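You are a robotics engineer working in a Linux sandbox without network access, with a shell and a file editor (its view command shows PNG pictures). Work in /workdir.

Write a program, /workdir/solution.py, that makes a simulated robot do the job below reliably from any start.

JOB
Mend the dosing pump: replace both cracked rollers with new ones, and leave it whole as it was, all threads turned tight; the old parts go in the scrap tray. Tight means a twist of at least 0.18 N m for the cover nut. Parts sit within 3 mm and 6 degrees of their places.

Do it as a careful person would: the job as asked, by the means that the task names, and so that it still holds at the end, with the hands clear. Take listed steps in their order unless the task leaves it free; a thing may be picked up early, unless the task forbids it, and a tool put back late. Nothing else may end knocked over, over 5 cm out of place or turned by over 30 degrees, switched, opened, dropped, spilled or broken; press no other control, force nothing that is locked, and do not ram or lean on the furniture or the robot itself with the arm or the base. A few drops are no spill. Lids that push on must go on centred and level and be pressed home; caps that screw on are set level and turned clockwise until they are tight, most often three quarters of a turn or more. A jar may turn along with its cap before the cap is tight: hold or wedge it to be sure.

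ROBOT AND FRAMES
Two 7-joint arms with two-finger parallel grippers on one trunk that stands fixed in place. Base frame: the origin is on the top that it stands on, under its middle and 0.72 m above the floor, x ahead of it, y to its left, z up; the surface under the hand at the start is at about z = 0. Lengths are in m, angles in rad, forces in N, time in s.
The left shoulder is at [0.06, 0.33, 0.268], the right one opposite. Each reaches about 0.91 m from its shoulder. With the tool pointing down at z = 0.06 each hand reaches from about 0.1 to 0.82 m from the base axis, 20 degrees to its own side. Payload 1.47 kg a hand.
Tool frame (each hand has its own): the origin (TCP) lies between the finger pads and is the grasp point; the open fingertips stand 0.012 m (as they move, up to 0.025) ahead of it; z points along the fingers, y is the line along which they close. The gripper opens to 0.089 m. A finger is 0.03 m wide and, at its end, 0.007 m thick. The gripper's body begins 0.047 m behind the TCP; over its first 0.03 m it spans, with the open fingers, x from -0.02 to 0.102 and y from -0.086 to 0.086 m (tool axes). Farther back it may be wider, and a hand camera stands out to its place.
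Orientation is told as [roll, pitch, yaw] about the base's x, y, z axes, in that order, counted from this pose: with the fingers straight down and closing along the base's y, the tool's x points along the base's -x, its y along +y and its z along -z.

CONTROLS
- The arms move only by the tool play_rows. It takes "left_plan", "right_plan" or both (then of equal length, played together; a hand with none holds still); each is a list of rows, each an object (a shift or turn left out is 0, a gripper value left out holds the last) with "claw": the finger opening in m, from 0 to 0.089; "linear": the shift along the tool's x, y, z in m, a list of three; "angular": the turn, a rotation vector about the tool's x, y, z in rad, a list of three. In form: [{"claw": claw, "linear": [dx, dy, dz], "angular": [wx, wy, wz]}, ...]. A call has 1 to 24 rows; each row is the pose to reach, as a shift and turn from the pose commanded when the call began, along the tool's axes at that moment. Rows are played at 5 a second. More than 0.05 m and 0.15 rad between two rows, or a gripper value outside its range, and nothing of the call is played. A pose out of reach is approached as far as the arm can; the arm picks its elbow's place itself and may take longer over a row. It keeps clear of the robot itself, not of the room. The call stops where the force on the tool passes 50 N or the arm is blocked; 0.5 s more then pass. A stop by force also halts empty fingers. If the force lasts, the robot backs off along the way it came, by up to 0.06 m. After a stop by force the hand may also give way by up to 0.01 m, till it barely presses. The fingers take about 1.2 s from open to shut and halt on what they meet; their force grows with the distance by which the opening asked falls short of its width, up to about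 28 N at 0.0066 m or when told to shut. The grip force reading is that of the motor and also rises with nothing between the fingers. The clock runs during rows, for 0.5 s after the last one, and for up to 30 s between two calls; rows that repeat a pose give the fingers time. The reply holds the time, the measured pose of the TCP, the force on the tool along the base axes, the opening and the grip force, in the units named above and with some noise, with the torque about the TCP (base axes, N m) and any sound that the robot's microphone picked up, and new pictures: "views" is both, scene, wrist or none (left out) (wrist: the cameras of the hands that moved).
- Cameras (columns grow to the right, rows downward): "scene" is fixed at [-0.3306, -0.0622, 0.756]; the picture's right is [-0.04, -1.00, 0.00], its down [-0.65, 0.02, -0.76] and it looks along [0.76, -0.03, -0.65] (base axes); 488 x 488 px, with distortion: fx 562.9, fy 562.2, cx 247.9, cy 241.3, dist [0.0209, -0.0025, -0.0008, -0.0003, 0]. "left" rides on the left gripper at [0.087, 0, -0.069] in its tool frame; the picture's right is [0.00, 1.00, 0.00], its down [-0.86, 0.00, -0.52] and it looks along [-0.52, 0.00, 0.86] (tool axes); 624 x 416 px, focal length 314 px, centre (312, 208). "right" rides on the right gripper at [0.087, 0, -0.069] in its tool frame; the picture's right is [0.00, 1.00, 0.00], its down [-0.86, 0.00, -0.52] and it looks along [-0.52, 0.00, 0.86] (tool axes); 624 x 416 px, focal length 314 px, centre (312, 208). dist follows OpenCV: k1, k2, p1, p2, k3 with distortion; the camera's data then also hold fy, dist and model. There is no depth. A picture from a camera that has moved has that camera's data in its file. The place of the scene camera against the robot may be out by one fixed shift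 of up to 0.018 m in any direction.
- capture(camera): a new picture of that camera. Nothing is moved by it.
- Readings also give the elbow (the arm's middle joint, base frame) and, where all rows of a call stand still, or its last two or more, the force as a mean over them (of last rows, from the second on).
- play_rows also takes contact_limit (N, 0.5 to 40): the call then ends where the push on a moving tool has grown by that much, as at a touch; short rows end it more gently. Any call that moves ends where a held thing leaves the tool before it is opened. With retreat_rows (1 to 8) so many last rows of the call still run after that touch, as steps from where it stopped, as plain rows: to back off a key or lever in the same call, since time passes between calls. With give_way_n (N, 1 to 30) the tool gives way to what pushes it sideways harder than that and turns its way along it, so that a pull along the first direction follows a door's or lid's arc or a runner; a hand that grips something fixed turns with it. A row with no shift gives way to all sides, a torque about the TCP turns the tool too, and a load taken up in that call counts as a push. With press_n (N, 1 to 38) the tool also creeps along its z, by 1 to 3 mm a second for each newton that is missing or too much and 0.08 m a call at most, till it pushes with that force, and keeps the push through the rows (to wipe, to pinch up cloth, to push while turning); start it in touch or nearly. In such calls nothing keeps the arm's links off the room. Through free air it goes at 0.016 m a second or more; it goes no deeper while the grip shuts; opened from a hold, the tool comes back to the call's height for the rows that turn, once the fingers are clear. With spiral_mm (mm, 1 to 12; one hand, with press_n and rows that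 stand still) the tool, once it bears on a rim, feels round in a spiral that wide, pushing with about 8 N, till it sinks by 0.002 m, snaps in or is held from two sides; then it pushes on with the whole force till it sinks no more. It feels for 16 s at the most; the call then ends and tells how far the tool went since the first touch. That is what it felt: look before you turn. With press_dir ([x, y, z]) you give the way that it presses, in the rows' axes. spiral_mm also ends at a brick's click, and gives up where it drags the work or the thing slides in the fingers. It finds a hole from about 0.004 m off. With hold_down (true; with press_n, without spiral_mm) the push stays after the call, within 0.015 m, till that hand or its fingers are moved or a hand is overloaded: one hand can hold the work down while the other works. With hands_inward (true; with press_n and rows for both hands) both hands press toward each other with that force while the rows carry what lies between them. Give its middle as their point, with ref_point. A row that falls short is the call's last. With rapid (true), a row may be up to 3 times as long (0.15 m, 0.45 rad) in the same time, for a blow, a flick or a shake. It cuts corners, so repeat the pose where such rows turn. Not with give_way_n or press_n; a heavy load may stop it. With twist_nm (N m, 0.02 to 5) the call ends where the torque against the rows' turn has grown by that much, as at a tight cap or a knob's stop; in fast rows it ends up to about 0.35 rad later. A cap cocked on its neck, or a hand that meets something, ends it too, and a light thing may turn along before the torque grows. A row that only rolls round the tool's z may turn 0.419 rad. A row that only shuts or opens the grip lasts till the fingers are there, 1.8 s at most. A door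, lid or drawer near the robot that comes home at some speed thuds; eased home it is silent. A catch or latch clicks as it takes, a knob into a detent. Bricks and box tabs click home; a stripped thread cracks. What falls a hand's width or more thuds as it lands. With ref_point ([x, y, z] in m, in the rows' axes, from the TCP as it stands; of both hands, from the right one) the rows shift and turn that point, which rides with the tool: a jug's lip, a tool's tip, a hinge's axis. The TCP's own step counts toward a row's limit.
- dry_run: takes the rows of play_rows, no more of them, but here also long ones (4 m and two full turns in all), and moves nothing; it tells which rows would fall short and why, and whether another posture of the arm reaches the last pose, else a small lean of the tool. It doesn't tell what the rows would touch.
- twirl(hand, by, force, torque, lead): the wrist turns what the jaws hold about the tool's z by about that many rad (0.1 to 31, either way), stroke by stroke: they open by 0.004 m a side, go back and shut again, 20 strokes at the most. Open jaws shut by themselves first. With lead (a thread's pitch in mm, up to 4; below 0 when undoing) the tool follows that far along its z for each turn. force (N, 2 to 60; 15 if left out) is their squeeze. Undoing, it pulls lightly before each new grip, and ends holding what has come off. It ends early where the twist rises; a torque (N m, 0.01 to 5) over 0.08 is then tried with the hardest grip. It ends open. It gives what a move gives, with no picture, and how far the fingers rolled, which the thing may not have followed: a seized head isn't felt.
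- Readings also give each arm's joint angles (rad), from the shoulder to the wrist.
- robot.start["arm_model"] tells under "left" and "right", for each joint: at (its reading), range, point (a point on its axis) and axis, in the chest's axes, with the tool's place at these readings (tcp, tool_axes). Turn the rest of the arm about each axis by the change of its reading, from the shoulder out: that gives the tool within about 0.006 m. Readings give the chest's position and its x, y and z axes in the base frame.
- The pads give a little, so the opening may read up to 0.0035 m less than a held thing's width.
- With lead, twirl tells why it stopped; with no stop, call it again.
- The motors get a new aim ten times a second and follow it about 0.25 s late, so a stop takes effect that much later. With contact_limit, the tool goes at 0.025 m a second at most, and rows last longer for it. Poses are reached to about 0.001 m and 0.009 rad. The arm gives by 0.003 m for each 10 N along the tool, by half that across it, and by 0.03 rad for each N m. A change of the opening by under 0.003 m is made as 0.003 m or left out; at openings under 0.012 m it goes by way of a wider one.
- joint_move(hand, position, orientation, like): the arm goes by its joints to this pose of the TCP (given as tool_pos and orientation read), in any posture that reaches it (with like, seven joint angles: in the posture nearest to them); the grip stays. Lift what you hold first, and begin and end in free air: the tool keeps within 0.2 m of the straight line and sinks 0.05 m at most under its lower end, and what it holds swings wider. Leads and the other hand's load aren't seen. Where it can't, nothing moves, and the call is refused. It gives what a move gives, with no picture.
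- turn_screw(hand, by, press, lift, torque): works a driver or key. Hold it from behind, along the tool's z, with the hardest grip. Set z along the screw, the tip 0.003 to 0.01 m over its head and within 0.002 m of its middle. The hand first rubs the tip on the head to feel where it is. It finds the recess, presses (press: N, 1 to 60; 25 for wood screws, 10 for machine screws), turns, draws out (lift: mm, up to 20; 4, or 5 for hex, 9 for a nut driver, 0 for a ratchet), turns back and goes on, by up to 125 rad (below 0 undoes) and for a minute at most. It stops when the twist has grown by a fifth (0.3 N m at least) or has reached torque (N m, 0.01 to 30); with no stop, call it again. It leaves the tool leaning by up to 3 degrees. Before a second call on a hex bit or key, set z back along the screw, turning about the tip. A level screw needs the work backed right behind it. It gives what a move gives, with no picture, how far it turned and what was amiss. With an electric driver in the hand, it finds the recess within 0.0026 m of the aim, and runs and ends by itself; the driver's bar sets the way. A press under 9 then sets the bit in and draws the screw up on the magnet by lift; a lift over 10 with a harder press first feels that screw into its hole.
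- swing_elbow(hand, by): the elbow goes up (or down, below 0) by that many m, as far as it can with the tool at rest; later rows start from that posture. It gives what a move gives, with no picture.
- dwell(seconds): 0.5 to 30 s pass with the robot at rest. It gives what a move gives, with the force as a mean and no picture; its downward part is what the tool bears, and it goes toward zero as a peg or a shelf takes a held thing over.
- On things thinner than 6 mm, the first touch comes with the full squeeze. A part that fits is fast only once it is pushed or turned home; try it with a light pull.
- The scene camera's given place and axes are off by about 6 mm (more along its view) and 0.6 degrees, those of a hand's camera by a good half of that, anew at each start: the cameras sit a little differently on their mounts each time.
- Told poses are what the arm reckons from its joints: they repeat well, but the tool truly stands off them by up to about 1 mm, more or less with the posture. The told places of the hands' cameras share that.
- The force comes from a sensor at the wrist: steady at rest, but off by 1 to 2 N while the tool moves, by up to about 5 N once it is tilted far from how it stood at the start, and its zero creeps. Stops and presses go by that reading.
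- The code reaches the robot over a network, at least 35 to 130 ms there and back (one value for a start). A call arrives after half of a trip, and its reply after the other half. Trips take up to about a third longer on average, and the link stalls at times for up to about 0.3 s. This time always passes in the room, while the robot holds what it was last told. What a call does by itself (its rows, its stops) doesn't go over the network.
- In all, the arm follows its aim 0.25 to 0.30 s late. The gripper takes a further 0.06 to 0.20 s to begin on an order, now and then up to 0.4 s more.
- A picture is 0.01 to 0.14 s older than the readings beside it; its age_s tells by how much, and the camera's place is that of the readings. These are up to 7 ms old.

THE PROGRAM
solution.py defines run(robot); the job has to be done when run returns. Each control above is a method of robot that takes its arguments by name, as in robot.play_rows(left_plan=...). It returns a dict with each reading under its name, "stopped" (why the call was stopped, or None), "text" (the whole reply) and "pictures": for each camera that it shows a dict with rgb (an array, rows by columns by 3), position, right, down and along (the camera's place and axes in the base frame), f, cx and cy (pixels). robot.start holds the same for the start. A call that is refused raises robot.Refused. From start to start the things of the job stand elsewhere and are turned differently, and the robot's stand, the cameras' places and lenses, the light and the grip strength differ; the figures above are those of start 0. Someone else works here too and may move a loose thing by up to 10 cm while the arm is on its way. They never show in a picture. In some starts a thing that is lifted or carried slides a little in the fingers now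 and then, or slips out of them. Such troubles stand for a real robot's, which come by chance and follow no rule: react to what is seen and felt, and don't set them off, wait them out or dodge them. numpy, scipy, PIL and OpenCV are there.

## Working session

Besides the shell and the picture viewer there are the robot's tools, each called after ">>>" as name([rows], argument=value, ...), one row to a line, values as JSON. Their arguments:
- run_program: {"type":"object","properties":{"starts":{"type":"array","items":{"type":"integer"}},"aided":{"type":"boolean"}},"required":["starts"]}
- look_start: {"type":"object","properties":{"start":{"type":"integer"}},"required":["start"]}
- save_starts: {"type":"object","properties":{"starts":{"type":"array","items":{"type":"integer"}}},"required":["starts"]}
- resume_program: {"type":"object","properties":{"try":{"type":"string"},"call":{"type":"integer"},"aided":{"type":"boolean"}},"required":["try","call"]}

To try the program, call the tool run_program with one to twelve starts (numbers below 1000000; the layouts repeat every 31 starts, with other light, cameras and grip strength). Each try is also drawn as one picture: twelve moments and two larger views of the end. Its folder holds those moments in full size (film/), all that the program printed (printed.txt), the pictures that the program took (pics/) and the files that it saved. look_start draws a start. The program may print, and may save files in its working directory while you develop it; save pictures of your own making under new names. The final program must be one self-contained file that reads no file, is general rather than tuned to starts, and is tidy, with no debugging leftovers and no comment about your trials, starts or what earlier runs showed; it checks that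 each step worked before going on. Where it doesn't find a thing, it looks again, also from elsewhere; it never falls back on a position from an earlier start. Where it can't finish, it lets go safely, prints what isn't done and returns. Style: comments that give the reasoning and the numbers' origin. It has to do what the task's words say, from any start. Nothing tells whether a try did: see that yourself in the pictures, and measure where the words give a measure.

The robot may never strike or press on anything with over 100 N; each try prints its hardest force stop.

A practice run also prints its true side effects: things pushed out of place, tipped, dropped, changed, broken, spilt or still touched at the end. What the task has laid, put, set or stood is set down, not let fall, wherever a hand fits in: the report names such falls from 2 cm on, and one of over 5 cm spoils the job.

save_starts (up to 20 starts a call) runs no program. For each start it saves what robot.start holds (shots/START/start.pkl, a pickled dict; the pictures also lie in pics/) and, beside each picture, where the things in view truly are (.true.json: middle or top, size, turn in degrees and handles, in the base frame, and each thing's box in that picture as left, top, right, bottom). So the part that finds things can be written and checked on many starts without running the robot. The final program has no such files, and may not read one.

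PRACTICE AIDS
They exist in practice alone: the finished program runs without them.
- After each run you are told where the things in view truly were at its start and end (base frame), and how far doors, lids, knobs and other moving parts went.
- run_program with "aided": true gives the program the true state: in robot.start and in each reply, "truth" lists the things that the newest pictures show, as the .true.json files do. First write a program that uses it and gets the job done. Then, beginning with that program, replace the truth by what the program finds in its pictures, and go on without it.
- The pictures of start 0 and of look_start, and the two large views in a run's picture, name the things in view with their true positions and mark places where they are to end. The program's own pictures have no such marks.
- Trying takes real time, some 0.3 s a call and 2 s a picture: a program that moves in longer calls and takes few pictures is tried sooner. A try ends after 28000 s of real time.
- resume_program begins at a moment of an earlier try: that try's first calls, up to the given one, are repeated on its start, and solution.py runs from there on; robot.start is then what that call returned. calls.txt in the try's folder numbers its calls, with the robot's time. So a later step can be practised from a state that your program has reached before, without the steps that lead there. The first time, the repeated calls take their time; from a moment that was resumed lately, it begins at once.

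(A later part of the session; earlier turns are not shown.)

```bash
cd /workdir; cat dev/astray.py dev/bench.py
```

```text
# ---------------------------------------------------------------- parts that lie anyhow

class Lie(NamedTuple):
    """How a part lies: the middle of what is seen of it, its axes, and how well that suits the pictures (up to 2)."""

    middle: np.ndarray
    axes: np.ndarray
    merit: float = 0.0

    @property
    def tilt(self):
        return np.arccos(np.clip(self.axes[2, 2], -1, 1))

    def points(self, shape, kind):
        """The points of a shape whose origin is the centre of the part's top."""
        return self.middle + (shape + [0, 0, kind.height / 2]) @ self.axes.T

    def floor(self, kind):
        """The height of the part's lowest point or, if it lies on something, of the highest floor: the tray's."""
        return min(self.points(kind.skin, kind)[:, 2].min(), 0.007)

    def upside_down(self):
        return self._replace(axes=self.axes * [1, -1, -1])

    def facing(self, view):
        """The cosine between the part's top and the way to the camera."""
        return self.axes[:, 2] @ (view.place - self.middle) / np.linalg.norm(view.place - self.middle)


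def likeness(view, kind):
    """For each pixel, from 0 to 1, how much it has the part's colour."""
    if kind is not NEW_ROLLER:
        return view.mask(kind.colour).astype(np.float32)
    light = np.log(view.light + 10)  # its lit side is a fifth brighter than the bench, at the least
    return view.mask("white") * np.clip(6 * (light - np.log(view.background(view.light) + 10)), 0, 1)


def patches(view, kind, distance):
    """For each pixel, how much it is the middle of a patch of the part's colour and size that stands by itself."""
    scale = view.focal / distance
    image = blurred(likeness(view, kind) * view.open, 0.5 * scale * np.sqrt(kind.half.prod()))
    return image - ring_values(image, 1.8 * scale * kind.half[0])[9]


def attitudes(kind):
    """Ways that a part may lie, close enough together for a fit to get from one of them to the truth."""
    yaws = lambda count: np.arange(count) * np.pi / count
    if kind.round:
        angles = [(0, 0)] + [(np.pi / 2, yaw) for yaw in yaws(6)] + [(0.7, 2 * yaw) for yaw in yaws(4)]
    else:
        angles = [(tilt, yaw) for tilt in (0, np.pi / 2) for yaw in yaws(8)]
    return [Rot.from_euler("xz", pair).as_matrix() for pair in angles]


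class Examination:
    """Works out how a part lies from some pictures of it."""

    def __init__(self, views, kind):
        self.views, self.kind = views, kind
        self.images = [blurred(likeness(view, kind), 1.5) for view in views]

    def nestled(self, lie):
        """The lie, shifted by up to 12 mm so that most of the body has the part's colour."""
        steps = np.linspace(-0.012, 0.012, 9)
        shifts = np.stack(np.meshgrid(steps, steps, steps), -1).reshape(-1, 3)
        points = shifts[:, None] + 0.1 * lie.middle + 0.9 * lie.points(self.kind.shape[::3], self.kind)
        score = sum(view.sample(image, view.project(points)).mean(1) for view, image in zip(self.views, self.images))
        return lie._replace(middle=lie.middle + shifts[np.argmax(score - 10 * np.linalg.norm(shifts, axis=1))])

    def filled(self, lie):
        """How much more of the part's colour lies within its outline than in a band round it."""
        shares, body = [], [lie.points(self.kind.shape, self.kind)]
        for view, image in zip(self.views, self.images):
            inner, outer = view.covered(body, 0), view.covered(body, 6)
            shares.append((2 * image[inner].sum() - image[outer].sum()) / max(inner.sum(), 1))
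        return np.mean(shares)

    def fitted(self, lie, reaches):
        """Shifts and turns the model freely until its outline, and that of an end in sight, lie on the pictures' edges."""
        kind, half = self.kind, np.array([0, 0, self.kind.height / 2])
        moved = lambda x: (lie.middle + x[:3], Rot.from_rotvec(x[3:]).as_matrix() @ lie.axes)
        for reach in reaches:
            edges = []
            for view in self.views:
                outlines, facing = [(kind.shape + half, None)], lie.facing(view)
                if abs(facing) > 0.3:
                    outlines += [(shape + np.sign(facing) * half, tint) for shape, tint in kind.face]
                edges += [(view, outline_edges(view, shape, lie.middle, lie.axes, tint, reach)) for shape, tint in outlines]
            misses = lambda pose: np.concatenate([edge_misses(view, found, *pose) for view, found in edges])
            x = least_squares(lambda x: np.concatenate([misses(moved(x)), x * [100, 100, 100, 3, 3, 3]]), np.zeros(6),
                              loss="soft_l1", f_scale=reach / 6, x_scale=[1e-3] * 3 + [0.1] * 3, max_nfev=8).x
            lie = Lie(*moved(x))
        share = (np.abs(misses(lie[:2])) < 1.0).sum() / sum(max(found[3], 0.5 * OUTLINE_POINTS) for _, found in edges)
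        return lie._replace(merit=share + self.filled(lie))

    def best(self, starts, reach):
        """The best lie that fits from these starts lead to; they may be off by `reach` pixels."""
        merit = lambda lie: lie.merit
        rough = sorted((self.fitted(lie, (reach, 0.6 * reach)) for lie in starts), key=merit)
        return max((self.fitted(lie, (max(0.5 * reach, 3), 3, 3)) for lie in rough[-4:]), key=merit)

    def hollow(self, lie):
        """From 1 if the top shows a dark hole in its middle to -1 if it is plain; 0 if it is not in sight."""
        votes = [0.0]
        for view in self.views:
            if lie.facing(view) > 0.2:
                middle, rim = (view.at_points(view.light + 5, lie.points(circle(radius, 0), self.kind))
                               for radius in (0.002, 0.7 * self.kind.radius))
                votes.append(np.clip(5 * (0.8 - np.percentile(middle, 30) / np.median(rim)), -1, 1))
        return max(votes, key=abs)

    def top_up(self, lie):
        """Gives the name of top to the closed end of a nut or cap, and to the upper side of any other part."""
        if self.kind.blind:
            wrong = self.hollow(lie) > self.hollow(lie.upside_down())
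        else:
            wrong = lie.axes[2, 2] < 0
        return lie.upside_down() if wrong else lie


# ---------------------------------------------------------------- the pump

class Pump:
    """The pump's frame: its origin lies between the studs, u runs along them and v toward the closed end."""

    STUD, ROTOR, PIN = 0.062, 0.010, 0.0205  # the studs' u, the rotor's v, the roller pins' u
    WALL = 0.39  # its bench stands against a wall, this far behind it
    # The fixed pieces as (u, v, half length, half width, top), mirrored in u: housing, feet, hose tails, tube block,
    # the tube with its wall in four pieces, rotor shaft, pins and studs.
    PIECES = [(0, 0, 0.077, 0.074, 0.051), (0, 0, 0.100, 0.012, 0.012), (0.053, -0.083, 0.005, 0.010, 0.032),
              (0, -0.046, 0.040, 0.007, 0.075), (0.037, -0.012, 0.008, 0.040, 0.070), (0.030, 0.033, 0.008, 0.009, 0.070),
              (0.019, 0.043, 0.008, 0.008, 0.070), (0, 0.047, 0.014, 0.008, 0.070), (0, ROTOR, 0.004, 0.004, 0.096),
              (PIN, ROTOR, 0.003, 0.003, 0.086), (STUD, 0, 0.006, 0.006, 0.121)]

    def __init__(self, place, yaw):
        self.place, self.yaw = np.array(place[:2], float), float(yaw)

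    def point(self, u, v, z):
        return at(self.place + u * unit(self.yaw) + v * unit(self.yaw + np.pi / 2), z)

    def local(self, p):
        return (np.asarray(p)[..., :2] - self.place) @ turned(self.yaw)[:2, :2]

    def from_wall(self, points):
        return self.WALL - self.local(points)[..., 1]

    def owns(self, place):
        """Whether a place lies on the pump's own stretch of the bench; on either side of it lie other jobs' things."""
        u, v = self.local(place)
        return -0.75 < u < 0.25 and abs(v) < self.WALL

    def marks(self):
        """What shows best on the closed pump, as (kind, top, heading): the two nuts and the cover's handle."""
        return [(NUT, self.point(-self.STUD, 0, 0.127), 0.0), (NUT, self.point(self.STUD, 0, 0.127), 0.0),
                (COVER, self.point(0, 0, 0.125), self.yaw + np.pi / 2)]

    def facing(self, views):
        """Above 0 if the frame is the right way round: the black wall bends at +v, the white tube block lies at -v."""
        wall = [(0.044 * np.cos(a), self.ROTOR + 0.044 * np.sin(a), 0.0615) for a in np.linspace(0.6, np.pi - 0.6, 15)]
        tube_block = [(u, -0.0455, 0.075) for u in np.linspace(-0.034, 0.034, 15)]
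        score = 0.0
        for view in views:
            light = np.log(view.light + 10)
            for points, sign in ((wall, -1), (tube_block, 1)):
                sides = [np.array([self.point(u, way * v, z) for u, v, z in points]) for way in (1, -1)]
                if all(view.inside(view.project(side)).all() for side in sides):
                    # Glare on the cover only brightens, so the darker part of the line tells.
                    here, opposite = (np.percentile(view.at_points(light, side), 30) for side in sides)
                    score += sign * (here - opposite)
        return score


def fit_pump(views, pump, mount, mount_play, reaches):
    """Fits the pump's frame, and the camera's mount within `mount_play` times its usual error, to the marks' outlines.

    Seen from opposite sides, an error of the mount shifts the pump in opposite ways; so the two can be told apart.
    Returns the pump, the mount and the least share of a mark's outline that was found.
    """
    x = np.concatenate([pump.place, [pump.yaw], mount, [0.0, 0.0]])
    spread = mount_play * np.array([0.003] * 3 + [0.006] * 3)
    for reach in reaches:
        edges = []
        for view in views:
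            view.set_mount(x[3:9])
            edges.append([outline_edges(view, kind.shape, top, turned(yaw), kind.colour, reach)
                          for kind, top, yaw in Pump(x, x[2]).marks()])

        def by_mark(x):
            for view in views:
                view.set_mount(x[3:9])
            return [np.concatenate([edge_misses(view, found[k], top, turned(yaw)) for view, found in zip(views, edges)])
                    + x[9 + (kind is COVER)] for k, (kind, top, yaw) in enumerate(Pump(x, x[2]).marks())]

        x = least_squares(lambda x: np.concatenate(by_mark(x) + [2 * (x[3:9] - mount) / spread, x[9:]]), x, loss="soft_l1",
                          f_scale=reach / 6, x_scale=[1e-3, 1e-3, 1e-2, *spread / 3, 1, 1]).x
    share = min((np.abs(misses) < 1.5).sum() for misses in by_mark(x)) / (OUTLINE_POINTS * len(views))
    return Pump(x, x[2]), x[3:9], share


def spot_pump(view):
    """The closed pump, roughly and perhaps the wrong way round: a blue handle with a black nut on either side."""
    for pixels in view.blobs(view.mask("blue"), 60)[:3]:
        flat = view.on_plane(pixels, 0.117)[:, :2]
        spreads, ways = np.linalg.eigh(np.cov(flat.T))
        if not 0.04 < np.sqrt(12 * spreads[1]) < 0.08:  # the length of a strip with that spread
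            continue
        light = blurred(view.rgb[..., 2], 3)
        guesses = [Pump(flat.mean(0), np.arctan2(ways[1, 0], ways[0, 0]) + d) for d in np.linspace(-0.4, 0.4, 17)]
        guess = min(guesses, key=lambda p: view.at_points(light, [p.point(u, 0, 0.12) for u in (-p.STUD, p.STUD)]).sum())
        pump, _, share = fit_pump([view], guess, np.zeros(6), 0.3, (7, 4, 3))
        if share > 0.45:
            return pump
    return None


# ---------------------------------------------------------------- what is in the way

# The hand in the tool frame, as the other hand's camera shows it. A finger's y counts from its pad. Knuckles and
# camera are drawn out backward, to take in the room that they sweep on the last 45 mm of the way to a grip.
FINGER = skin([(TIP, -0.015, 0.015, 0, 0.008), (0.008, -0.015, 0.015, 0, 0.012), (-0.008, -0.016, 0.016, 0, 0.018),
               (-0.025, -0.017, 0.017, 0, 0.026), (-0.041, -0.013, 0.013, 0, 0.052), (-0.09, -0.012, 0.012, 0, 0.052)])
PALM = np.vstack([piece.reshape(-1, 3) for piece in (
    skin([(-0.047, -0.024, 0.024, -0.052, 0.052), (-0.06, -0.027, 0.027, -0.057, 0.057),
          (-0.16, -0.04, 0.04, -0.05, 0.05), (-0.22, -0.05, 0.05, -0.05, 0.05)], 9, 0.6),
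    skin([(-0.064, 0.088, 0.101, -0.016, 0.016), (-0.08, 0.068, 0.111, -0.016, 0.016),
          (-0.13, 0.036, 0.112, -0.016, 0.016)], 5),
    skin([(-0.081, -0.059, -0.03, -0.019, 0.019), (-0.16, -0.059, -0.03, -0.019, 0.019)], 4))])


def fingers(opening):
    return [(FINGER + [0, opening / 2, 0]) * [1, side, 1] for side in (-1, 1)]


def finger_bodies(opening):
    """What the hand's camera sees of the fingers, as convex pieces in the tool frame."""
    return [rings[k:k + 2].reshape(-1, 3) for rings in fingers(opening) for k in range(len(rings) - 1)
            if rings[k, 0, 2] > -0.05]


def hand_points(opening):
    return np.vstack([finger.reshape(-1, 3) for finger in fingers(opening)] + [PALM])


class Solid:
    """An upright block with rounded corners that reaches from the bench up to `top`."""

    def __init__(self, top, yaw, half, rounding=0.0):
        self.top, self.yaw, self.half, self.rounding = np.array(top, float), yaw, np.array(half[:2], float), rounding

    @property
    def height(self):
        return self.top[2]

    def beside(self, points):
        """Level distance of points from its sides; below 0 inside."""
        out = np.abs((points[..., :2] - self.top[:2]) @ turned(self.yaw)[:2, :2]) - self.half + self.rounding
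        return np.linalg.norm(np.maximum(out, 0), axis=-1) + np.minimum(out.max(-1), 0) - self.rounding

    def distance(self, points):
        beside, above = self.beside(points), points[..., 2] - self.top[2]
        return np.hypot(np.maximum(beside, 0), np.maximum(above, 0)) + np.minimum(np.maximum(beside, above), 0)

    def corners(self):
        return self.top + block(*self.half, self.top[2], 0) @ turned(self.yaw).T


class Foot(Solid):
    """The foot of an arm. The robot keeps the hand 70 mm from its axis round a height of 52 mm, and 62 mm farther up."""

    RADIUS, FLANGE = 0.063, 0.012

    def __init__(self, place):
        super().__init__(at(place, 0.6), 0, (self.RADIUS,) * 2, self.RADIUS)
        self.flange = Solid(at(place, self.FLANGE), 0, self.half, self.RADIUS)

    def distance(self, points):
        z = points[..., 2]
        return np.hypot(self.beside(points) + self.RADIUS, np.maximum(0.052 - z, 0)) - np.interp(z, (0.07, 0.09), (0.070, 0.062))


class BenchMap:
    """The bench round the robot in 5 mm cells: where it was seen bare, and where something unknown stands."""

    CELL, LOW, HIGH = 0.005, np.array([-0.2, -0.7]), np.array([0.9, 0.8])
    height = 0.28  # that of the highest thing on it

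    def __init__(self, views, solids, pump):
        xs, ys = (np.arange(low, high, self.CELL) for low, high in zip(self.LOW, self.HIGH))
        self.cells = np.dstack(np.meshgrid(xs, ys, [0.0]))
        seen, mat, grey, top = np.zeros((4,) + self.cells.shape[:2], bool)
        for view in views:
            pixel = view.project(self.cells)
            sight = view.open & ~view.covered([solid.corners() for solid in solids], 5)
            valid = view.inside(pixel, 5) & (view.sample(sight, pixel) > 0.9)
            valid &= np.linalg.norm(self.cells - view.place, axis=2) < 0.7
            seen |= valid
            for cells, pixels in zip((mat, grey, top), view.bare_bench()):
                cells |= valid & (view.sample(pixels, pixel) > 0.9)
        # Thin lines, as the mat's edge, and specks are no obstacle.
        coarse = lambda mask, how: cv2.morphologyEx(mask.astype(np.uint8), how, disc(4)) > 0
        free, clutter = coarse(mat | top, cv2.MORPH_CLOSE), coarse(seen & ~mat & ~grey, cv2.MORPH_OPEN)
        self.floor, self.room, self.in_clutter = MAT * coarse(mat, cv2.MORPH_CLOSE), self.depth(free), self.depth(clutter)
        self.even_room = np.maximum(self.depth(mat & ~top), self.depth(top & ~mat))
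        # Behind the pump stands the leaflet, whose blank margin looks like bench: there only the surely bare counts as free.
        doubtful = (pump.local(self.cells)[..., 1] > 0.1) & ~free
        doubtful &= np.min([solid.beside(self.cells) for solid in solids], axis=0) > 0.03
        unknown = clutter | coarse(doubtful, cv2.MORPH_OPEN)
        self.in_unknown = self.depth(unknown) - self.depth(~unknown)

    def depth(self, mask):
        return cv2.distanceTransform(mask.astype(np.uint8), cv2.DIST_L2, 5) * self.CELL

    def least_under(self, image, foot):
        """For each cell, the image's least value under a solid that stands there."""
        count = int(np.hypot(*foot.half) / self.CELL) + 1
        steps = np.arange(-count, count + 1) * self.CELL
        return cv2.erode(image.astype(np.float32), (foot.beside(np.dstack(np.meshgrid(steps, steps))) < 0).astype(np.uint8))

    def look_up(self, image, points):
        index = np.round((np.asarray(points)[..., :2] - self.LOW) / self.CELL).astype(int)
        return image[np.clip(index[..., 1], 0, image.shape[0] - 1), np.clip(index[..., 0], 0, image.shape[1] - 1)]

    def distance(self, points):
        """Distance from unknown things, taken to rise twice as steeply as they go in (a propped card: 1.4)."""
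        slope = (points[..., 2] - 0.02 - 2 * self.look_up(self.in_unknown, points)) / np.sqrt(5)
        return np.maximum(slope, points[..., 2] - self.height)
```

```bash
cd /workdir; cp /tmp/final_a.py final_a.py; cat lg.sh; ./lg.sh 056_start398 | grep -n "" | sed -n 1,60p | cut -c1-220; echo ======; ./lg.sh 053_start363 | tail -32 | cut -c1-220
```

```text
#!/bin/bash
grep -v "pic {" runs/$1/log.txt | awk '/ dry /{n++; if(n>2) next} !/ dry /{n=0} 1' | cut -c1-200
1:[0 0s] find_pump
2:[4 4s]   approach -> ([250.0, 48.0, 380.0], 0, 0.45, 0.0, 'room', [40.0, 40.0, 40.0], 'q', [0.7, -0.2, 0.0, 1.8, 0.3, 1.9, -2.4])
3:[5 4s]   find_pump -> ([263.1, -156.5], -1.572, 'err', [([1.1, -6.5], (-0.002))], 'mount', [0.0, 0.0, 0.0, 0.0, 0.0, 0.0], 'gains', [1.007, 0.993, 1.0], 'left')
4:[5 4s] park
5:[7 12s]    joint_move [2.117, 0.278, -2.953, 1.738, 0.054, 1.679, -0.052]
6:[7 12s]   park -> ('right', [328.4, -598.7, 430.2], [2.117, 0.278, -2.953, 1.738, 0.054, 1.679, -0.052])
7:[7 12s] measure_pump
8:[10 17s]   approach -> ([263.0, -156.0, 190.0], 0, 0.0, 0.0, 'room', [40.0, 40.0, 40.0], 'q', [0.9, 0.2, 0.3, 1.9, -0.1, 1.0, -1.9])
9:[14 24s]   approach -> ([263.0, -156.0, 190.0], 180, 0.0, 0.0, 'room', [40.0, 40.0, 40.0], 'q', [1.2, 0.2, -0.0, 1.9, 0.0, 1.0, 1.2])
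10:[15 24s]   measure_pump -> ([261.9, -151.2], -1.571, 'err', [([-0.1, -1.2], (0.0))], 'mount', [0.0038, -0.0011, 0.0048, 0.0021, -0.003, -0.0014], 'gains', [1.007, 0.993, 1.0], 'left')
11:[15 24s] survey
12:[19 32s]   approach -> ([242.0, -171.0, 360.0], 0, 0.45, 0.0, 'room', [40.0, 40.0, 40.0], 'q', [1.0, 0.4, 0.0, 1.2, 0.4, 1.8, -2.0])
13:[22 36s]   approach -> ([258.0, 132.0, 360.0], 0, 0.45, 0.0, 'room', [40.0, 40.0, 40.0], 'q', [0.8, -0.4, -0.2, 2.0, 0.2, 1.8, -2.5])
14:[23 36s]   free_spots -> [([330.0, 85.0], 90), ([330.0, 85.0], 0), ([330.0, 85.0], 15)]
15:[23 36s]   survey -> [([253.0, 241.0, 33.0], 'err [-1.7, 0.5, -0.0] tilt 0 dyaw -0'), ([224.0, -5.0, 27.0], 'err [-1.5, -2.5, 0.0] tilt 0 dyaw -75'), ([153.0, 101.0, 24.0], 'err [-3.2, -2.3, -3.0] til
16:[23 36s] unscrew nut
17:[25 43s]   approach -> ([262.0, -89.0, 137.0], 116, 0.0, 0.0, 'room', [3.0, 40.0, 40.0], 'q', [0.6, 0.0, 0.5, 2.1, -0.0, 1.0, 0.0])
18:[26 46s]   lower -> (0.1, 'F', [0.2, -0.1, 0.2])
19:[28 46s]   reach_for -> [-2.8, 2.8]
20:[31 53s]   roll -> (-5.57, 'z', 138.1, 'F', [0.8, 0.3, 0.6], 'T', (-0.03), 'w', 0.0255)
21:[35 62s]   roll -> (-5.55, 'z', 138.8, 'F', [0.8, 0.6, 0.6], 'T', (0.02), 'w', 0.0255)
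22:[39 72s]   roll -> (-5.54, 'z', 140.1, 'F', [0.8, 0.0, 0.2], 'T', (-0.02), 'w', 0.026)
23:[43 81s]   roll -> (-5.54, 'z', 141.0, 'F', [0.4, 0.3, 0.1], 'T', (0.01), 'w', 0.0255)
24:[47 90s]   roll -> (-5.54, 'z', 141.8, 'F', [0.7, 0.3, 0.3], 'T', (-0.02), 'w', 0.0253)
25:[51 99s]   roll -> (-5.55, 'z', 142.6, 'F', [0.7, 0.3, 0.1], 'T', (0.01), 'w', 0.0255)
26:[55 108s]   roll -> (-5.54, 'z', 143.1, 'F', [0.5, -0.1, 0.2], 'T', (0.0), 'w', 0.0255)
27:[59 118s]   roll -> (-5.56, 'z', 144.1, 'F', [0.1, 0.2, 0.3], 'T', (0.0), 'w', 0.026)
28:[61 121s] lay_aside nut
29:[61 121s]   free_spots -> [([395.0, -155.0], 0), ([395.0, -190.0], 0), ([130.0, -150.0], 0)]
30:[61 121s]   ranked 218 of 360 2.6 s
31:[64 130s]   approach -> ([200.0, 55.0, 28.0], -120, 0.0, 0.0, 'room', [24.0, 40.0, 40.0], 'q', [0.8, -0.2, 0.3, 2.8, 0.1, 0.5, 2.1])
32:[65 132s]    play_rows {'contact_limit': 3} stopped in row 7 (left hand): the force on the tool changed by as much as w [] p [199.9, 54.6, 31.2] F [-0.1, 0.5, 2.0] w 0.026
33:[65 132s]   lower -> (19.0, 'F', [-0.1, 0.5, 2.0])
34:[67 134s] unscrew nut
35:[69 140s]   approach -> ([262.0, -213.0, 137.0], 110, 0.0, 0.0, 'room', [3.0, 40.0, 40.0], 'q', [0.9, 0.4, 0.3, 1.6, -0.2, 1.1, 0.1])
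36:[70 142s]   lower -> (-0.1, 'F', [0.2, 0.0, 0.2])
37:[72 142s]   reach_for -> [-2.8, 2.8]
38:[75 150s]   roll -> (-5.38, 'z', 137.6, 'F', [1.5, -0.3, -0.2], 'T', (0.02), 'w', 0.0253)
39:[79 158s]   roll -> (-5.27, 'z', 138.3, 'F', [0.8, 1.0, 0.3], 'T', (0.01), 'w', 0.026)
40:[83 167s]   roll -> (-5.29, 'z', 138.9, 'F', [1.1, 0.3, 0.1], 'T', (-0.01), 'w', 0.0255)
41:[87 176s]   roll -> (-5.28, 'z', 139.9, 'F', [1.9, 2.0, -0.2], 'T', (-0.01), 'w', 0.0255)
42:[91 185s]   roll -> (-5.27, 'z', 140.6, 'F', [1.2, 0.5, 0.2], 'T', (0.02), 'w', 0.026)
43:[95 194s]   roll -> (-5.27, 'z', 141.4, 'F', [1.9, 2.9, 0.1], 'T', (-0.01), 'w', 0.0253)
44:[99 203s]   roll -> (-5.28, 'z', 142.5, 'F', [1.8, 0.4, 0.4], 'T', (0.02), 'w', 0.026)
45:[103 213s]   roll -> (-5.28, 'z', 143.0, 'F', [0.5, 0.8, 1.0], 'T', (0.01), 'w', 0.0255)
46:[105 216s] lay_aside nut
47:[105 216s]   free_spots -> [([395.0, -155.0], 0), ([395.0, -190.0], 0), ([130.0, -150.0], 0)]
48:[105 216s]   ranked 221 of 360 2.7 s
49:[109 230s]   approach -> ([130.0, -150.0, 28.0], 40, 0.0, 0.0, 'room', [12.0, 40.0, 34.0], 'q', [1.1, 0.3, 0.3, 2.2, -0.2, 0.7, -0.9])
50:[110 232s]    play_rows {'contact_limit': 3} stopped in row 7 (left hand): the force on the tool changed by as much as w [] p [129.3, -150.8, 28.5] F [0.0, 0.1, 0.6] w 0.0255
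51:[110 232s]   lower -> (16.7, 'F', [0.0, 0.1, 0.6])
52:[112 234s] take_out cover
53:[116 242s]   approach -> ([262.0, -151.0, 137.0], -180, 0.0, 0.0, 'room', [3.0, 40.0, 40.0], 'q', [1.0, 0.2, 0.2, 1.9, -0.0, 1.0, 1.2])
54:[117 244s]   lower -> (-1.0, 'F', [0.2, -0.2, 0.3])
55:[118 246s]   close_on -> ([-0.3, 0.0, 11.3], 'err [-0.1, -1.2, 0.0] tilt 0 dyaw 0', 0.0121)
56:[119 250s] lay_aside cover
57:[119 250s]   free_spots -> [([300.0, 38.0], 60), ([313.0, 46.0], 150), ([275.0, 83.0], 0)]
58:[119 250s]   ranked 14 of 14 0.0 s
59:[122 255s]   approach -> ([240.0, 83.0, 86.0], -180, 0.0, 0.0, 'room', [40.0, 40.0, 40.0], 'q', [0.9, -0.4, -0.0, 2.8, -0.0, 0.7, 0.9])
60:[123 257s]    play_rows {'contact_limit': 3} stopped in row 7 (left hand): the force on the tool changed by as much as w [] p [239.9, 82.6, 87.9] F [0.3, -0.5, -0.9] w 0.0121
======
[433 824s]   ranked 0 of 468 2.6 s
[433 824s]   ranked 0 of 468 2.4 s
[433 824s]  FAIL pick_up there is no room for the left hand
[433 824s]  FAIL make_room there is no room for the left hand
[433 824s] prise_out cover
[433 824s]  FAIL prise_out no grip on the cover has room
[433 824s] fetch cover
[438 837s]    swing_elbow [0.483, -0.339, 0.45, 2.14, 0.147, 1.309, -0.129]
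[438 837s]    swing_elbow {'hand': 'left', 'by': 0.15} None ['left hand out of reach, approached as far as the arm can: row 1'] p [269.1, -0.1, 299.7] F [0.0, -0.1, 0.8] w 0.0401
[438 837s] park
[439 841s]   park -> ('left', [332.6, 597.9, 430.0], [-0.122, -0.314, -0.506, 1.728, -0.155, 1.691, 0.023])
[440 846s]    joint_move [-0.754, -0.274, -0.024, 1.74, -0.005, 1.676, 0.005]
[440 846s] gather cover
[440 846s]  FAIL gather no grip on the cover has room
[440 846s] make_room cover
[440 846s] pick_up nut
[440 846s]   ranked 0 of 468 2.6 s
[440 846s]   ranked 0 of 468 2.5 s
[440 846s]  FAIL pick_up there is no room for the right hand
[440 846s]  FAIL make_room there is no room for the right hand
[440 846s] prise_out cover
[440 846s]  FAIL prise_out no grip on the cover has room
[445 860s]    swing_elbow [0.48, -0.333, 0.452, 2.135, 0.147, 1.312, -0.133]
[445 860s]    swing_elbow {'hand': 'right', 'by': 0.15} None ['right hand out of reach, approached as far as the arm can: row 1'] p [270.0, 0.2, 299.7] F [0.3, -0.4, -0.4] w 0.0887
[445 860s] park
[447 869s]    joint_move [2.112, 0.281, -2.948, 1.74, 0.052, 1.676, -0.054]
[447 869s]   park -> ('right', [328.5, -598.8, 430.2], [2.112, 0.281, -2.948, 1.74, 0.052, 1.676, -0.054])
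[447 869s]  FAIL fetch the fingers cannot get at the cover
Stopped: the fingers cannot get at the cover
Not done: fit cover, fit nut, fit nut
[447 869s] leave
[449 871s]   approach -> ([331.0, 598.0, 430.0], -143, (-0.0), (-0.0), 'room', [40.0, 40.0, 40.0], 'q', [-0.1, -0.3, -0.5, 1.7, -0.2, 1.7, 0.0])
```

```bash
cd /workdir; cat t_lib.py; cat t48.py; cat dev/drop4.py; cat dev/debug.py | sed -n 1,138p
```

```text
import sys,pickle,os,glob,json
import numpy as np
src=''.join(open(f'dev/{n}.py').read() for n in ['head','motion','vision','parts','astray','bench'] if os.path.exists(f'dev/{n}.py'))
exec(src)
from show import P
from mont import mont
def bgr(v): return cv2.cvtColor(np.clip(v.rgb,0,255).astype(np.uint8),cv2.COLOR_RGB2BGR)
def draw(im,v,pts,col=(0,255,255)):
    h=cv2.convexHull((v.project(pts)*16).astype(np.int32)); cv2.polylines(im,[h],True,col,1,cv2.LINE_AA,4)
def load_pic(f):
    d=json.load(open(f[:-4]+'.json')); d['rgb']=cv2.cvtColor(cv2.imread(f),cv2.COLOR_BGR2RGB); return d
def run_meta(run):
    L=open('runs/%s/log.txt'%run).read().split('\n')
    l=[x for x in L if 'measure_pump ->' in x][0]
    t=eval(l.split('->')[1].replace('np.float64',''))
    return Pump(np.array(t[0])/1000,t[1]),np.array(t[5]),np.array(t[7],np.float32),t[8]
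def run_views(run):
    """all captures of a run as {log call number: View}; v.tag = step in the log"""
    pump,mount,gains,side=run_meta(run)
    L=[];tag=''
    for x in open('runs/%s/log.txt'%run):
        if '   pic {' in x: L.append((int(x[1:].split()[0]),json.loads(x.split('pic ')[1]),tag))
        elif x.startswith('[') and x.split('] ')[1][0]!=' ': tag=x.split('] ')[1].strip()
    fs=[f for f in sorted(glob.glob('runs/%s/pics/*.png'%run),key=lambda f:int(f.split('/')[-1].split('_')[0])) if '/000_' not in f]
    assert len(fs)==len(L),(len(fs),len(L))
    out={}
    for f,(n,l,tag) in zip(fs,L):
        ax=Pose(None,*l['o'][::-1]).axes; d=load_pic(f); own=side in f
        v=View(d,gains if own else white_balance(d),mount*own,[np.array(l['p'])+b@ax.T for b in finger_bodies(l['w'])]); v.pos,v.tool,v.w,v.tag,v.own,v.yaw=np.array(l['p']),ax,l['w'],tag,own,l['o'][2]; out[n]=v
    return pump,out
def crop(im,v,p,half=70,k=3):
    c=v.project(np.array(p)).round().astype(int); im=cv2.copyMakeBorder(im,half,half,half,half,0); c=np.clip(c,0,[623,415])
    return cv2.resize(im[c[1]:c[1]+2*half,c[0]:c[0]+2*half],None,fx=k,fy=k,interpolation=cv2.INTER_CUBIC)
exec(open('t_lib.py').read())
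ims=[]
for run,ns in (('053_start363',(386,389,392)),('056_start398',(302,305,308))):
    pump,V=run_views(run)
    for n in ns:
        ims.append(bgr(V[n])[:330,100:524])
mont(ims,'v/a.png',3,1.0)
GUARD_N,GUARD_S=1400,2200
def DROP(part,n,rnd):
    if part.kind is NEW_ROLLER: return n==1 and rnd.random()<0.25
    if part.kind is OLD_ROLLER: return n==1 and rnd.random()<0.1
    if part.kind is BAR: return n<=2 and rnd.random()<0.15
    return n==2 and rnd.random()<(0.35 if part.kind is NUT else 0.45)
Mechanic.tighten=lambda self,nut:None

# ---- practice only: logging and hard limits on a try ----
import time as _time, traceback as _tb, json as _json
GUARD_N,GUARD_S=globals().get('GUARD_N',900),globals().get('GUARD_S',1800)
class _Abort(BaseException): pass
_S={'t':0,'n':0,'truth':{},'dry':0,'pic':0,'m':None}
def _log(*a): print('[%d %.0fs]'%(_S['n'],_S['t']),*a)
def _r(x,k=1000,d=1): return np.round(np.asarray(x,float)*k,d).tolist()
import os as _os, random as _random
_START=int((re.findall(r'start(\d+)',_os.getcwd()) or [0])[0]); _RND=_random.Random(_START)
DROP=globals().get('DROP',lambda part,n,rnd:False)   # whether the n-th carry of this part is dropped
def _maybe_drop(kw):
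    m=_S['m']; part=getattr(m,'held',None)
    if not part or 'press_n' in kw: return False
    key=[x for x in kw if 'plan' in x][0]; rows=kw[key]; c=_S.get('carry')
    if c is None or c['grip'] is not part.held_axes: c=_S['carry']={'grip':part.held_axes,'z':m.arm.aim[2],'left':None}
    for j,row in enumerate(rows):
        z=(m.arm.aim+m.arm.aim_axes@np.array(row.get('linear',[0,0,0.])))[2]
        if c['left'] is None and z>c['z']+0.03:
            part.carries=getattr(part,'carries',0)+1
            c['left']=_RND.randint(0,14) if DROP(part,part.carries,_RND) else 1e9
        if c['left'] is not None:
            c['left']-=1
            if c['left']<0:
                c['left']=1e9; rows=[dict(r) for r in (rows+rows[-1:]*4)[:min(j+5,24)]]
                for r in rows[j:]: r['claw']=min(m.arm.width+0.012,0.089)
                kw[key]=rows; _log('  TESTDROP',part.name,'z',_r(z)); return True
    return False
class _Guard:
    def __init__(s,robot,calls,secs):
        s._r=robot; s._calls=calls; s._end=_time.time()+secs; s.start=robot.start; s.Refused=robot.Refused
    def __getattr__(s,k):
        f=getattr(s._r,k)
        def g(*a,**kw):
            _S['n']+=1
            if _S['n']>s._calls or _time.time()>s._end: raise _Abort()
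            dropped=k=='play_rows' and _maybe_drop(kw)
            try:
                r=f(*a,**kw)
                if dropped:
                    _S['n']+=1; key=[x for x in kw if 'plan' in x][0]; r=f(**{key:[{'claw':0.0}]}); r['stopped']='test drop'
            except s.Refused as e: _log('REFUSED',k,e); raise
            _S['t']=r.get('t',_S['t'])
            if 'truth' in r and k=='capture': _S['truth']=r['truth']
            if k=='dry_run':
                _S['dry']+=1
                if 'short' in r['text']: _log('  dry',len(list(kw.values())[0]),r['text'][26:190])
            elif k=='capture':
                m=_S['m']; _log('  pic',_json.dumps({'p':_r(m.arm.pose.place,1,4),'o':_r(m.arm.read('orientation'),1,3),'w':m.arm.width}))
            else:
                if k in('swing_elbow','joint_move'): _log('  ',k,r[kw['hand']+'_joint angles'])
                for l in r['text'].split('\n'):
                    if 'leant' in l: print('LEANT',_S['n'],l)
                for sd in ('left','right'):
                    if sd+'_elbow' in r and r[sd+'_elbow'][2]<_S.get('elbow',(9,))[0]: _S['elbow']=(r[sd+'_elbow'][2],sd,_S['n'])
                sd=_S['m'].arm.side; t=r['text']; heard=[l for l in t.split('\n') if 'heard' in l or 'reach' in l]
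                if r['stopped'] or heard: _log('  ',k,{a:b for a,b in kw.items() if 'plan' not in a},str(r['stopped'])[:75 if 'as much as' in str(r['stopped']) else 200],heard,'p',_r(r[sd+'_tool_pos']),'F',r[sd+'_contact_force'],'w',r[sd+'_grip_width'])
            return r
        return g
_NAME={'nut':'cover nut','cover':'pump cover','rotor cap':'rotor cap','rotor bar':'rotor bar','cracked roller':'cracked roller','new roller':'roller','scrap tray':'scrap tray'}
def _true(part,top=None):
    top=part.top if top is None else top
    T=[t for t in _S['truth'] if t['name']==_NAME[part.name]]
    if not T: return 'no truth'
    t=min(T,key=lambda t:np.linalg.norm(np.array(t['centre'][:2])-top[:2]))
    return 'err %s tilt %s dyaw %.0f'%(_r(top-at(t['centre'],t['foot_top_z'][1])),t['tilt'],np.degrees(wrap(2*(part.yaw-np.radians(t['yaw'])+(np.pi/2 if part.kind in(COVER,TRAY) else 0)))/2))
def _wrap(cls,name,post=None,pre=True):
    f=getattr(cls,name,None)
    if f is None: return
    def g(self,*a,**kw):
        if pre: _log(name,*[x.name for x in a if isinstance(x,Part)])
        try: r=f(self,*a,**kw)
        except Failure as e:
            if pre: _log(' FAIL',name,e)
            raise
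        if post:
            try: o=post(self,r,*a)
            except Exception as e: o='logerr %r'%e
            if not isinstance(o,str) or o: _log(' ',name,'->',str(o).replace('np.float64',''))
        return r
    setattr(cls,name,g)
def _pumperr(m,r,*a):
    T=[t for t in _S['truth'] if t['name']=='pump cover']
    return _r(m.pump.place),round(m.pump.yaw,3),'err',[(_r(m.pump.place-t['centre'][:2]),round(wrap(m.pump.yaw-np.radians(t['yaw'])),3)) for t in T],'mount',_r(m.arm.mount,1,4),'gains',_r(m.arm.gains,1,3),m.arm.side
_wrap(Mechanic,'find_pump',_pumperr); _wrap(Mechanic,'measure_pump',_pumperr)
_wrap(Mechanic,'park',lambda m,r,a:(a.side,_r(a.pose.place),a.read('joint angles').tolist()))
_wrap(Mechanic,'survey',lambda m,r:[(_r(p.top,1000,0),_true(p)) for p in [m.tray]+m.new_rollers])
_wrap(Mechanic,'recognise',lambda m,r,p,v:(r,_r(p.top),_true(p)),False)
_wrap(Mechanic,'approach',lambda m,r,*a:(_r(r[0],1000,0),round(np.degrees(wrap(r[1]))),round(r[2],2),round(r[3],2),'room',_r(np.ravel(m.room([r],hand_points(m.arm.width),_S.get('skip'))),1000,0),'q',m.arm.read('joint angles').round(1).tolist()),False)
_settle=settle
def settle(view,kind,top,yaw,reaches=(7,4,3)):
    import sys
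    r=_settle(view,kind,top,yaw,reaches); fn=sys._getframe(1).f_code.co_name
    if fn!='sightings':
        p=sys._getframe(1).f_locals.get('part'); p=_S['m'].tray if kind is TRAY else p
        _log('  seen',fn,_r(r.top-top),round(r.share,2),_true(p,top) if p else '')
    return r
_wrap(Mechanic,'close_on',lambda m,r,p,*a:(_r(p.offset),_true(p),m.arm.width) if p.kind is not NUT or p.top[2]<.05 else '',False)
_wrap(Mechanic,'free_spots',lambda m,r,p:[(_r(a[:2],1000,0),round(np.degrees(b))) for a,b,c in r[:3]],False)
#,lambda m,r:m.read('joint angles').round(1).tolist() if 'elbow' in m.reply['text'][:60] else '',False)
_wrap(Mechanic,'lower',lambda m,r,*a:(_r(r),'F',m.arm.read('contact_force').tolist()),False)
_wrap(Mechanic,'reach_for',lambda m,r,*a:_r(r,1,2),False)
_wrap(Mechanic,'wind_up',lambda m,r,*a:(r,round(a[2],2),_r(a[3],1,2),_r(m.arm.pose.place),_r(a[0].top[2])),False)
_wrap(Arm,'roll',lambda m,r,*a:(round(r,2),'z',_r(m.pose.place[2]),'F',m.read('contact_force').tolist(),'T',m.read('ft_torque')[2],'w',m.width) if m.width<0.03 and abs(r)>.16 else '',False)
for _n in ('review','search','take_out','pick_up','lay_aside','scrap','put_in','fetch','unscrew','tighten','leave','gather','make_room','prise_out'): _wrap(Mechanic,_n)
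_wrap(Mechanic,'examine',lambda m,r,p,v,ray:(len(v),_r(r.middle,1000,0),'tilt',round(np.degrees(r.tilt)),'merit',round(r.merit,2),_true(p,r.middle)),False)
_wrap(Mechanic,'suspects',lambda m,r,p,v:[(_r(l,1000,0),round(q,2)) for q,l,_ in r[:4]],False)
_wrap(Mechanic,'search',lambda m,r,p:(p.where,_r(p.place)),False)
_wrap(Mechanic,'tight_grips',lambda m,r,p,ps,w,o,l:(w,o,len(r),_r(m.margins(p,r[:5],w,o)) if r else ''),False)
_rk=Mechanic.ranked
def _rk2(self,c,o,skip=None,**k):
    _S['skip']=skip; t=_time.process_time(); r=_rk(self,c,o,skip,**k); _log('  ranked',len(r),'of',len(c),'%.1f s'%(_time.process_time()-t)); return r
Mechanic.ranked=_rk2
def _att(self,step,*a):
    def s(*a):
        try: return step(*a)
        except (Failure,self.robot.Refused): raise
        except Exception: print('CRASH',_tb.format_exc()); raise
    return _att0(self,s,*a)
_att0=Mechanic.attempt; Mechanic.attempt=_att
_init=Mechanic.__init__
def _i(self,robot): _init(self,robot); _S['m']=self
Mechanic.__init__=_i
_run=run
def run(robot):
    import signal,sys,io
    def _al(*a): raise _Abort()
    try:
        signal.signal(signal.SIGALRM,_al); signal.alarm(GUARD_S+120)
    except Exception as e: print('no alarm',e)
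    t=_time.time(); out=sys.stdout; buf=open('log.txt','w',buffering=1); sys.stdout=buf
    try: _run(_Guard(robot,GUARD_N,GUARD_S))
    except _Abort: print('GUARD ABORT')
    except Exception: print('CRASH',_tb.format_exc())
    sys.stdout=out; buf.close()
    L=open('log.txt').read().split('\n')
    key=[l[:170] for l in L if not l.startswith('[') and l]
    print('\n'.join(key[-10:])); print('calls %d dry %d robot %.0f s wall %.0f s'%(_S['n'],_S['dry'],_S['t'],_time.time()-t),'elbow',_S.get('elbow'))
```

```bash
cd /workdir; ./lg.sh 056_start398 | awk -F'[[ ]' '$2>=286 && $2<=345' | cut -c1-230; echo =====; ./lg.sh 053_start363 | awk -F'[[ ]' '$2>=374 && $2<=400' | cut -c1-230 | head -30; python3 t48.py
```

```text
[286 528s]   recognise -> (True, [325.3, 434.0, 74.0], 'err [0.3, 0.0, 0.0] tilt 0 dyaw -0')
[288 531s]   lower -> (-1.4, 'F', [0.5, 0.1, -0.1])
[289 531s]   seen shows [-0.2, -0.5, 0.0] 0.96 err [0.3, 0.0, 0.0] tilt 0 dyaw -0
[290 533s]   close_on -> ([-0.1, -0.0, 10.7], 'err [0.3, 0.0, 0.0] tilt 0 dyaw -0', 0.0121)
[291 534s] put_in cover
[293 537s]    play_rows {} stopped in row 12 (left hand): the held thing left the tool; the commanded pose is now the measured one ['heard: thud'] p [300.2, 202.0, 232.7] F [0.5, 0.2, -0.3] w 0.0
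[293 537s]  FAIL put_in the cover slipped out of the fingers
[293 537s] search cover
[297 547s]   approach -> ([390.0, 202.0, 300.0], 0, 0.45, 0.0, 'room', [40.0, 40.0, 40.0], 'q', [1.7, -0.2, -1.3, 1.9, -0.0, 1.7, -2.7])
[298 547s]   suspects -> [([393.0, 219.0, 67.0], (1.46))]
[298 547s]   ranked 84 of 108 0.1 s
[299 549s]    swing_elbow [1.518, -0.159, -1.161, 1.881, 0.026, 1.744, -2.745]
[299 549s]    swing_elbow {'hand': 'left', 'by': 0.15} None ['left hand out of reach, approached as far as the arm can: row 1'] p [390.1, 202.3, 299.7] F [0.6, 0.5, -0.3] w 0.04
[301 552s]   approach -> ([374.0, 203.0, 240.0], 40, 0, 0.0, 'room', [40.0, 40.0, 40.0], 'q', [1.1, -0.6, -0.6, 2.4, -0.3, 1.2, -1.8])
[302 552s]   ranked 29 of 44 0.1 s
[304 555s]   approach -> ([406.0, 198.0, 240.0], 120, 0, 0.0, 'room', [40.0, 40.0, 40.0], 'q', [0.8, -0.4, -0.4, 2.3, -0.2, 1.1, -0.5])
[305 555s]   ranked 21 of 28 0.0 s
[307 559s]   approach -> ([417.0, 228.0, 240.0], -160, 0, 0.0, 'room', [40.0, 40.0, 40.0], 'q', [0.6, -0.4, -0.3, 2.3, -0.1, 1.1, 0.7])
[308 559s]   examine -> (3, [391.0, 207.0, 77.0], 'tilt', 23, 'merit', (1.18), 'err [24.0, -8.7, -70.6] tilt 68 dyaw -19')
[311 568s]   approach -> ([307.0, 198.0, 300.0], 0, 0.45, 0.0, 'room', [40.0, 40.0, 40.0], 'q', [1.7, -0.8, -1.0, 2.1, -0.3, 1.8, -2.2])
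[312 568s]   suspects -> [([393.0, 201.0, 67.0], (1.77)), ([399.0, 207.0, 67.0], (1.77))]
[313 570s]    swing_elbow [0.997, -0.384, -0.539, 2.143, 0.024, 1.726, -2.613]
[313 570s]    swing_elbow {'hand': 'left', 'by': 0.15} None ['left hand out of reach, approached as far as the arm can: row 1'] p [307.2, 197.6, 300.0] F [0.4, 0.7, -0.3] w 0.04
[315 573s]   approach -> ([262.0, -1.0, 360.0], 0, 0.45, 0.0, 'room', [40.0, 40.0, 40.0], 'q', [1.1, -0.1, -0.3, 1.8, 0.3, 1.8, -2.3])
[316 573s]   suspects -> [([388.0, 205.0, 67.0], (1.3))]
[316 573s]   search -> ('astray', [391.0, 207.3, 90.3])
[316 573s] gather cover
[316 573s]   ranked 18 of 18 0.0 s
[319 580s]   approach -> ([399.0, 205.0, 109.0], 73, (0.01), (0.4), 'room', [40.0, 40.0, 40.0], 'q', [0.8, 0.1, -0.4, 2.1, 0.1, 1.3, -1.6])
[320 582s]   lower -> (-0.0, 'F', [0.6, 1.0, 0.1])
[323 587s]  FAIL gather the fingers closed to 0.0 mm, which is not the cover
[323 587s] search cover
[326 593s]   approach -> ([390.0, 202.0, 300.0], 0, 0.45, 0.0, 'room', [40.0, 40.0, 40.0], 'q', [0.8, -0.1, -0.5, 1.9, 0.1, 1.8, -2.8])
[327 593s]   suspects -> [([347.0, 219.0, 67.0], (1.82)), ([345.0, 215.0, 67.0], (1.81))]
[327 593s]   ranked 92 of 108 0.1 s
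[329 596s]   approach -> ([323.0, 211.0, 240.0], 20, 0, 0.0, 'room', [40.0, 40.0, 40.0], 'q', [0.8, -0.7, -0.3, 2.6, -0.2, 1.2, -2.2])
[330 596s]   ranked 34 of 44 0.0 s
[332 600s]   approach -> ([351.0, 194.0, 240.0], 100, 0, 0.0, 'room', [40.0, 40.0, 40.0], 'q', [0.5, -0.5, -0.1, 2.5, -0.0, 1.2, -0.9])
[333 600s]   ranked 22 of 28 0.0 s
[335 604s]   approach -> ([372.0, 219.0, 240.0], -180, 0, 0.0, 'room', [40.0, 40.0, 40.0], 'q', [0.2, -0.5, 0.1, 2.5, 0.1, 1.2, 0.3])
[336 604s]   examine -> (3, [346.0, 215.0, 84.0], 'tilt', 22, 'merit', (1.62), 'err [12.8, -6.0, -42.4] tilt 27 dyaw -13')
[336 604s]   search -> ('astray', [345.8, 215.0, 89.2])
[336 604s] gather cover
[336 604s]   ranked 18 of 18 0.0 s
[339 611s]   approach -> ([353.0, 212.0, 108.0], -113, (-0.0), (-0.38), 'room', [40.0, 40.0, 40.0], 'q', [-0.0, -0.0, 0.4, 2.3, 0.0, 1.3, 1.5])
[340 613s]   lower -> (-0.1, 'F', [0.5, 0.4, -0.1])
[341 614s]   close_on -> ([0.0, 0.0, 11.8], 'err [15.6, -7.1, -29.3] tilt 27 dyaw -13', 0.0123)
[343 619s] lay_aside cover
[343 619s]   free_spots -> [([320.0, 75.0], 105), ([320.0, 75.0], 15), ([320.0, 75.0], 0)]
[343 619s]   ranked 256 of 256 1.0 s
=====
[374 673s]   close_on -> ([0.1, 0.0, 10.3], 'err [-0.5, 0.1, 0.0] tilt 0 dyaw 0', 0.0119)
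[375 675s] put_in cover
[377 675s]   TESTDROP cover z 232.3
[378 680s]    play_rows {} test drop [] p [262.6, -250.0, 215.5] F [0.0, -0.6, 0.9] w 0.0
[378 680s]  FAIL put_in the cover slipped out of the fingers
[378 680s] search cover
[382 688s]   approach -> ([331.0, -207.0, 300.0], 0, 0.45, 0.0, 'room', [40.0, 40.0, 40.0], 'q', [0.7, 0.9, 0.6, 0.7, -0.0, 1.9, -2.0])
[383 688s]   suspects -> [([267.0, -79.0, 67.0], (1.61)), ([260.0, -84.0, 67.0], (1.61)), ([275.0, -86.0, 67.0], (1.6))]
[383 688s]   ranked 86 of 108 0.1 s
[385 693s]   approach -> ([242.0, -79.0, 240.0], 0, 0, 0.0, 'room', [40.0, 40.0, 40.0], 'q', [0.5, -0.1, 0.6, 2.1, 0.1, 1.1, -2.0])
[386 693s]   ranked 30 of 44 0.1 s
[388 696s]   approach -> ([263.0, -104.0, 240.0], 80, 0, 0.0, 'room', [40.0, 40.0, 40.0], 'q', [0.5, 0.0, 0.7, 2.0, -0.0, 1.1, -0.6])
[389 696s]   ranked 22 of 28 0.0 s
[391 700s]   approach -> ([291.0, -88.0, 240.0], 160, 0, 0.0, 'room', [40.0, 40.0, 40.0], 'q', [0.5, 0.0, 0.6, 2.0, -0.0, 1.1, 0.7])
[392 700s]   examine -> (3, [268.0, -86.0, 76.0], 'tilt', 74, 'merit', (1.37), 'err [4.7, 26.4, -71.6] tilt 68 dyaw 9')
[392 700s]   search -> ('astray', [267.7, -85.6, 91.1])
[392 700s] gather cover
[392 700s]  FAIL gather no grip on the cover has room
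[392 700s] make_room cover
[392 700s] pick_up nut
[392 700s]   ranked 0 of 468 2.6 s
[392 700s]   ranked 0 of 468 2.3 s
[392 700s]  FAIL pick_up there is no room for the left hand
[392 700s]  FAIL make_room there is no room for the left hand
[392 700s] prise_out cover
[392 700s]  FAIL prise_out no grip on the cover has room
[392 700s] fetch cover
[396 710s]    swing_elbow [0.499, -0.33, 0.433, 2.135, 0.145, 1.312, -0.129]
[396 710s]    swing_elbow {'hand': 'left', 'by': 0.15} None ['left hand out of reach, approached as far as the arm can: row 1'] p [269.7, -0.1, 300.1] F [-0.1, -0.6, 0.9] w 0.0401
[396 710s] park
```

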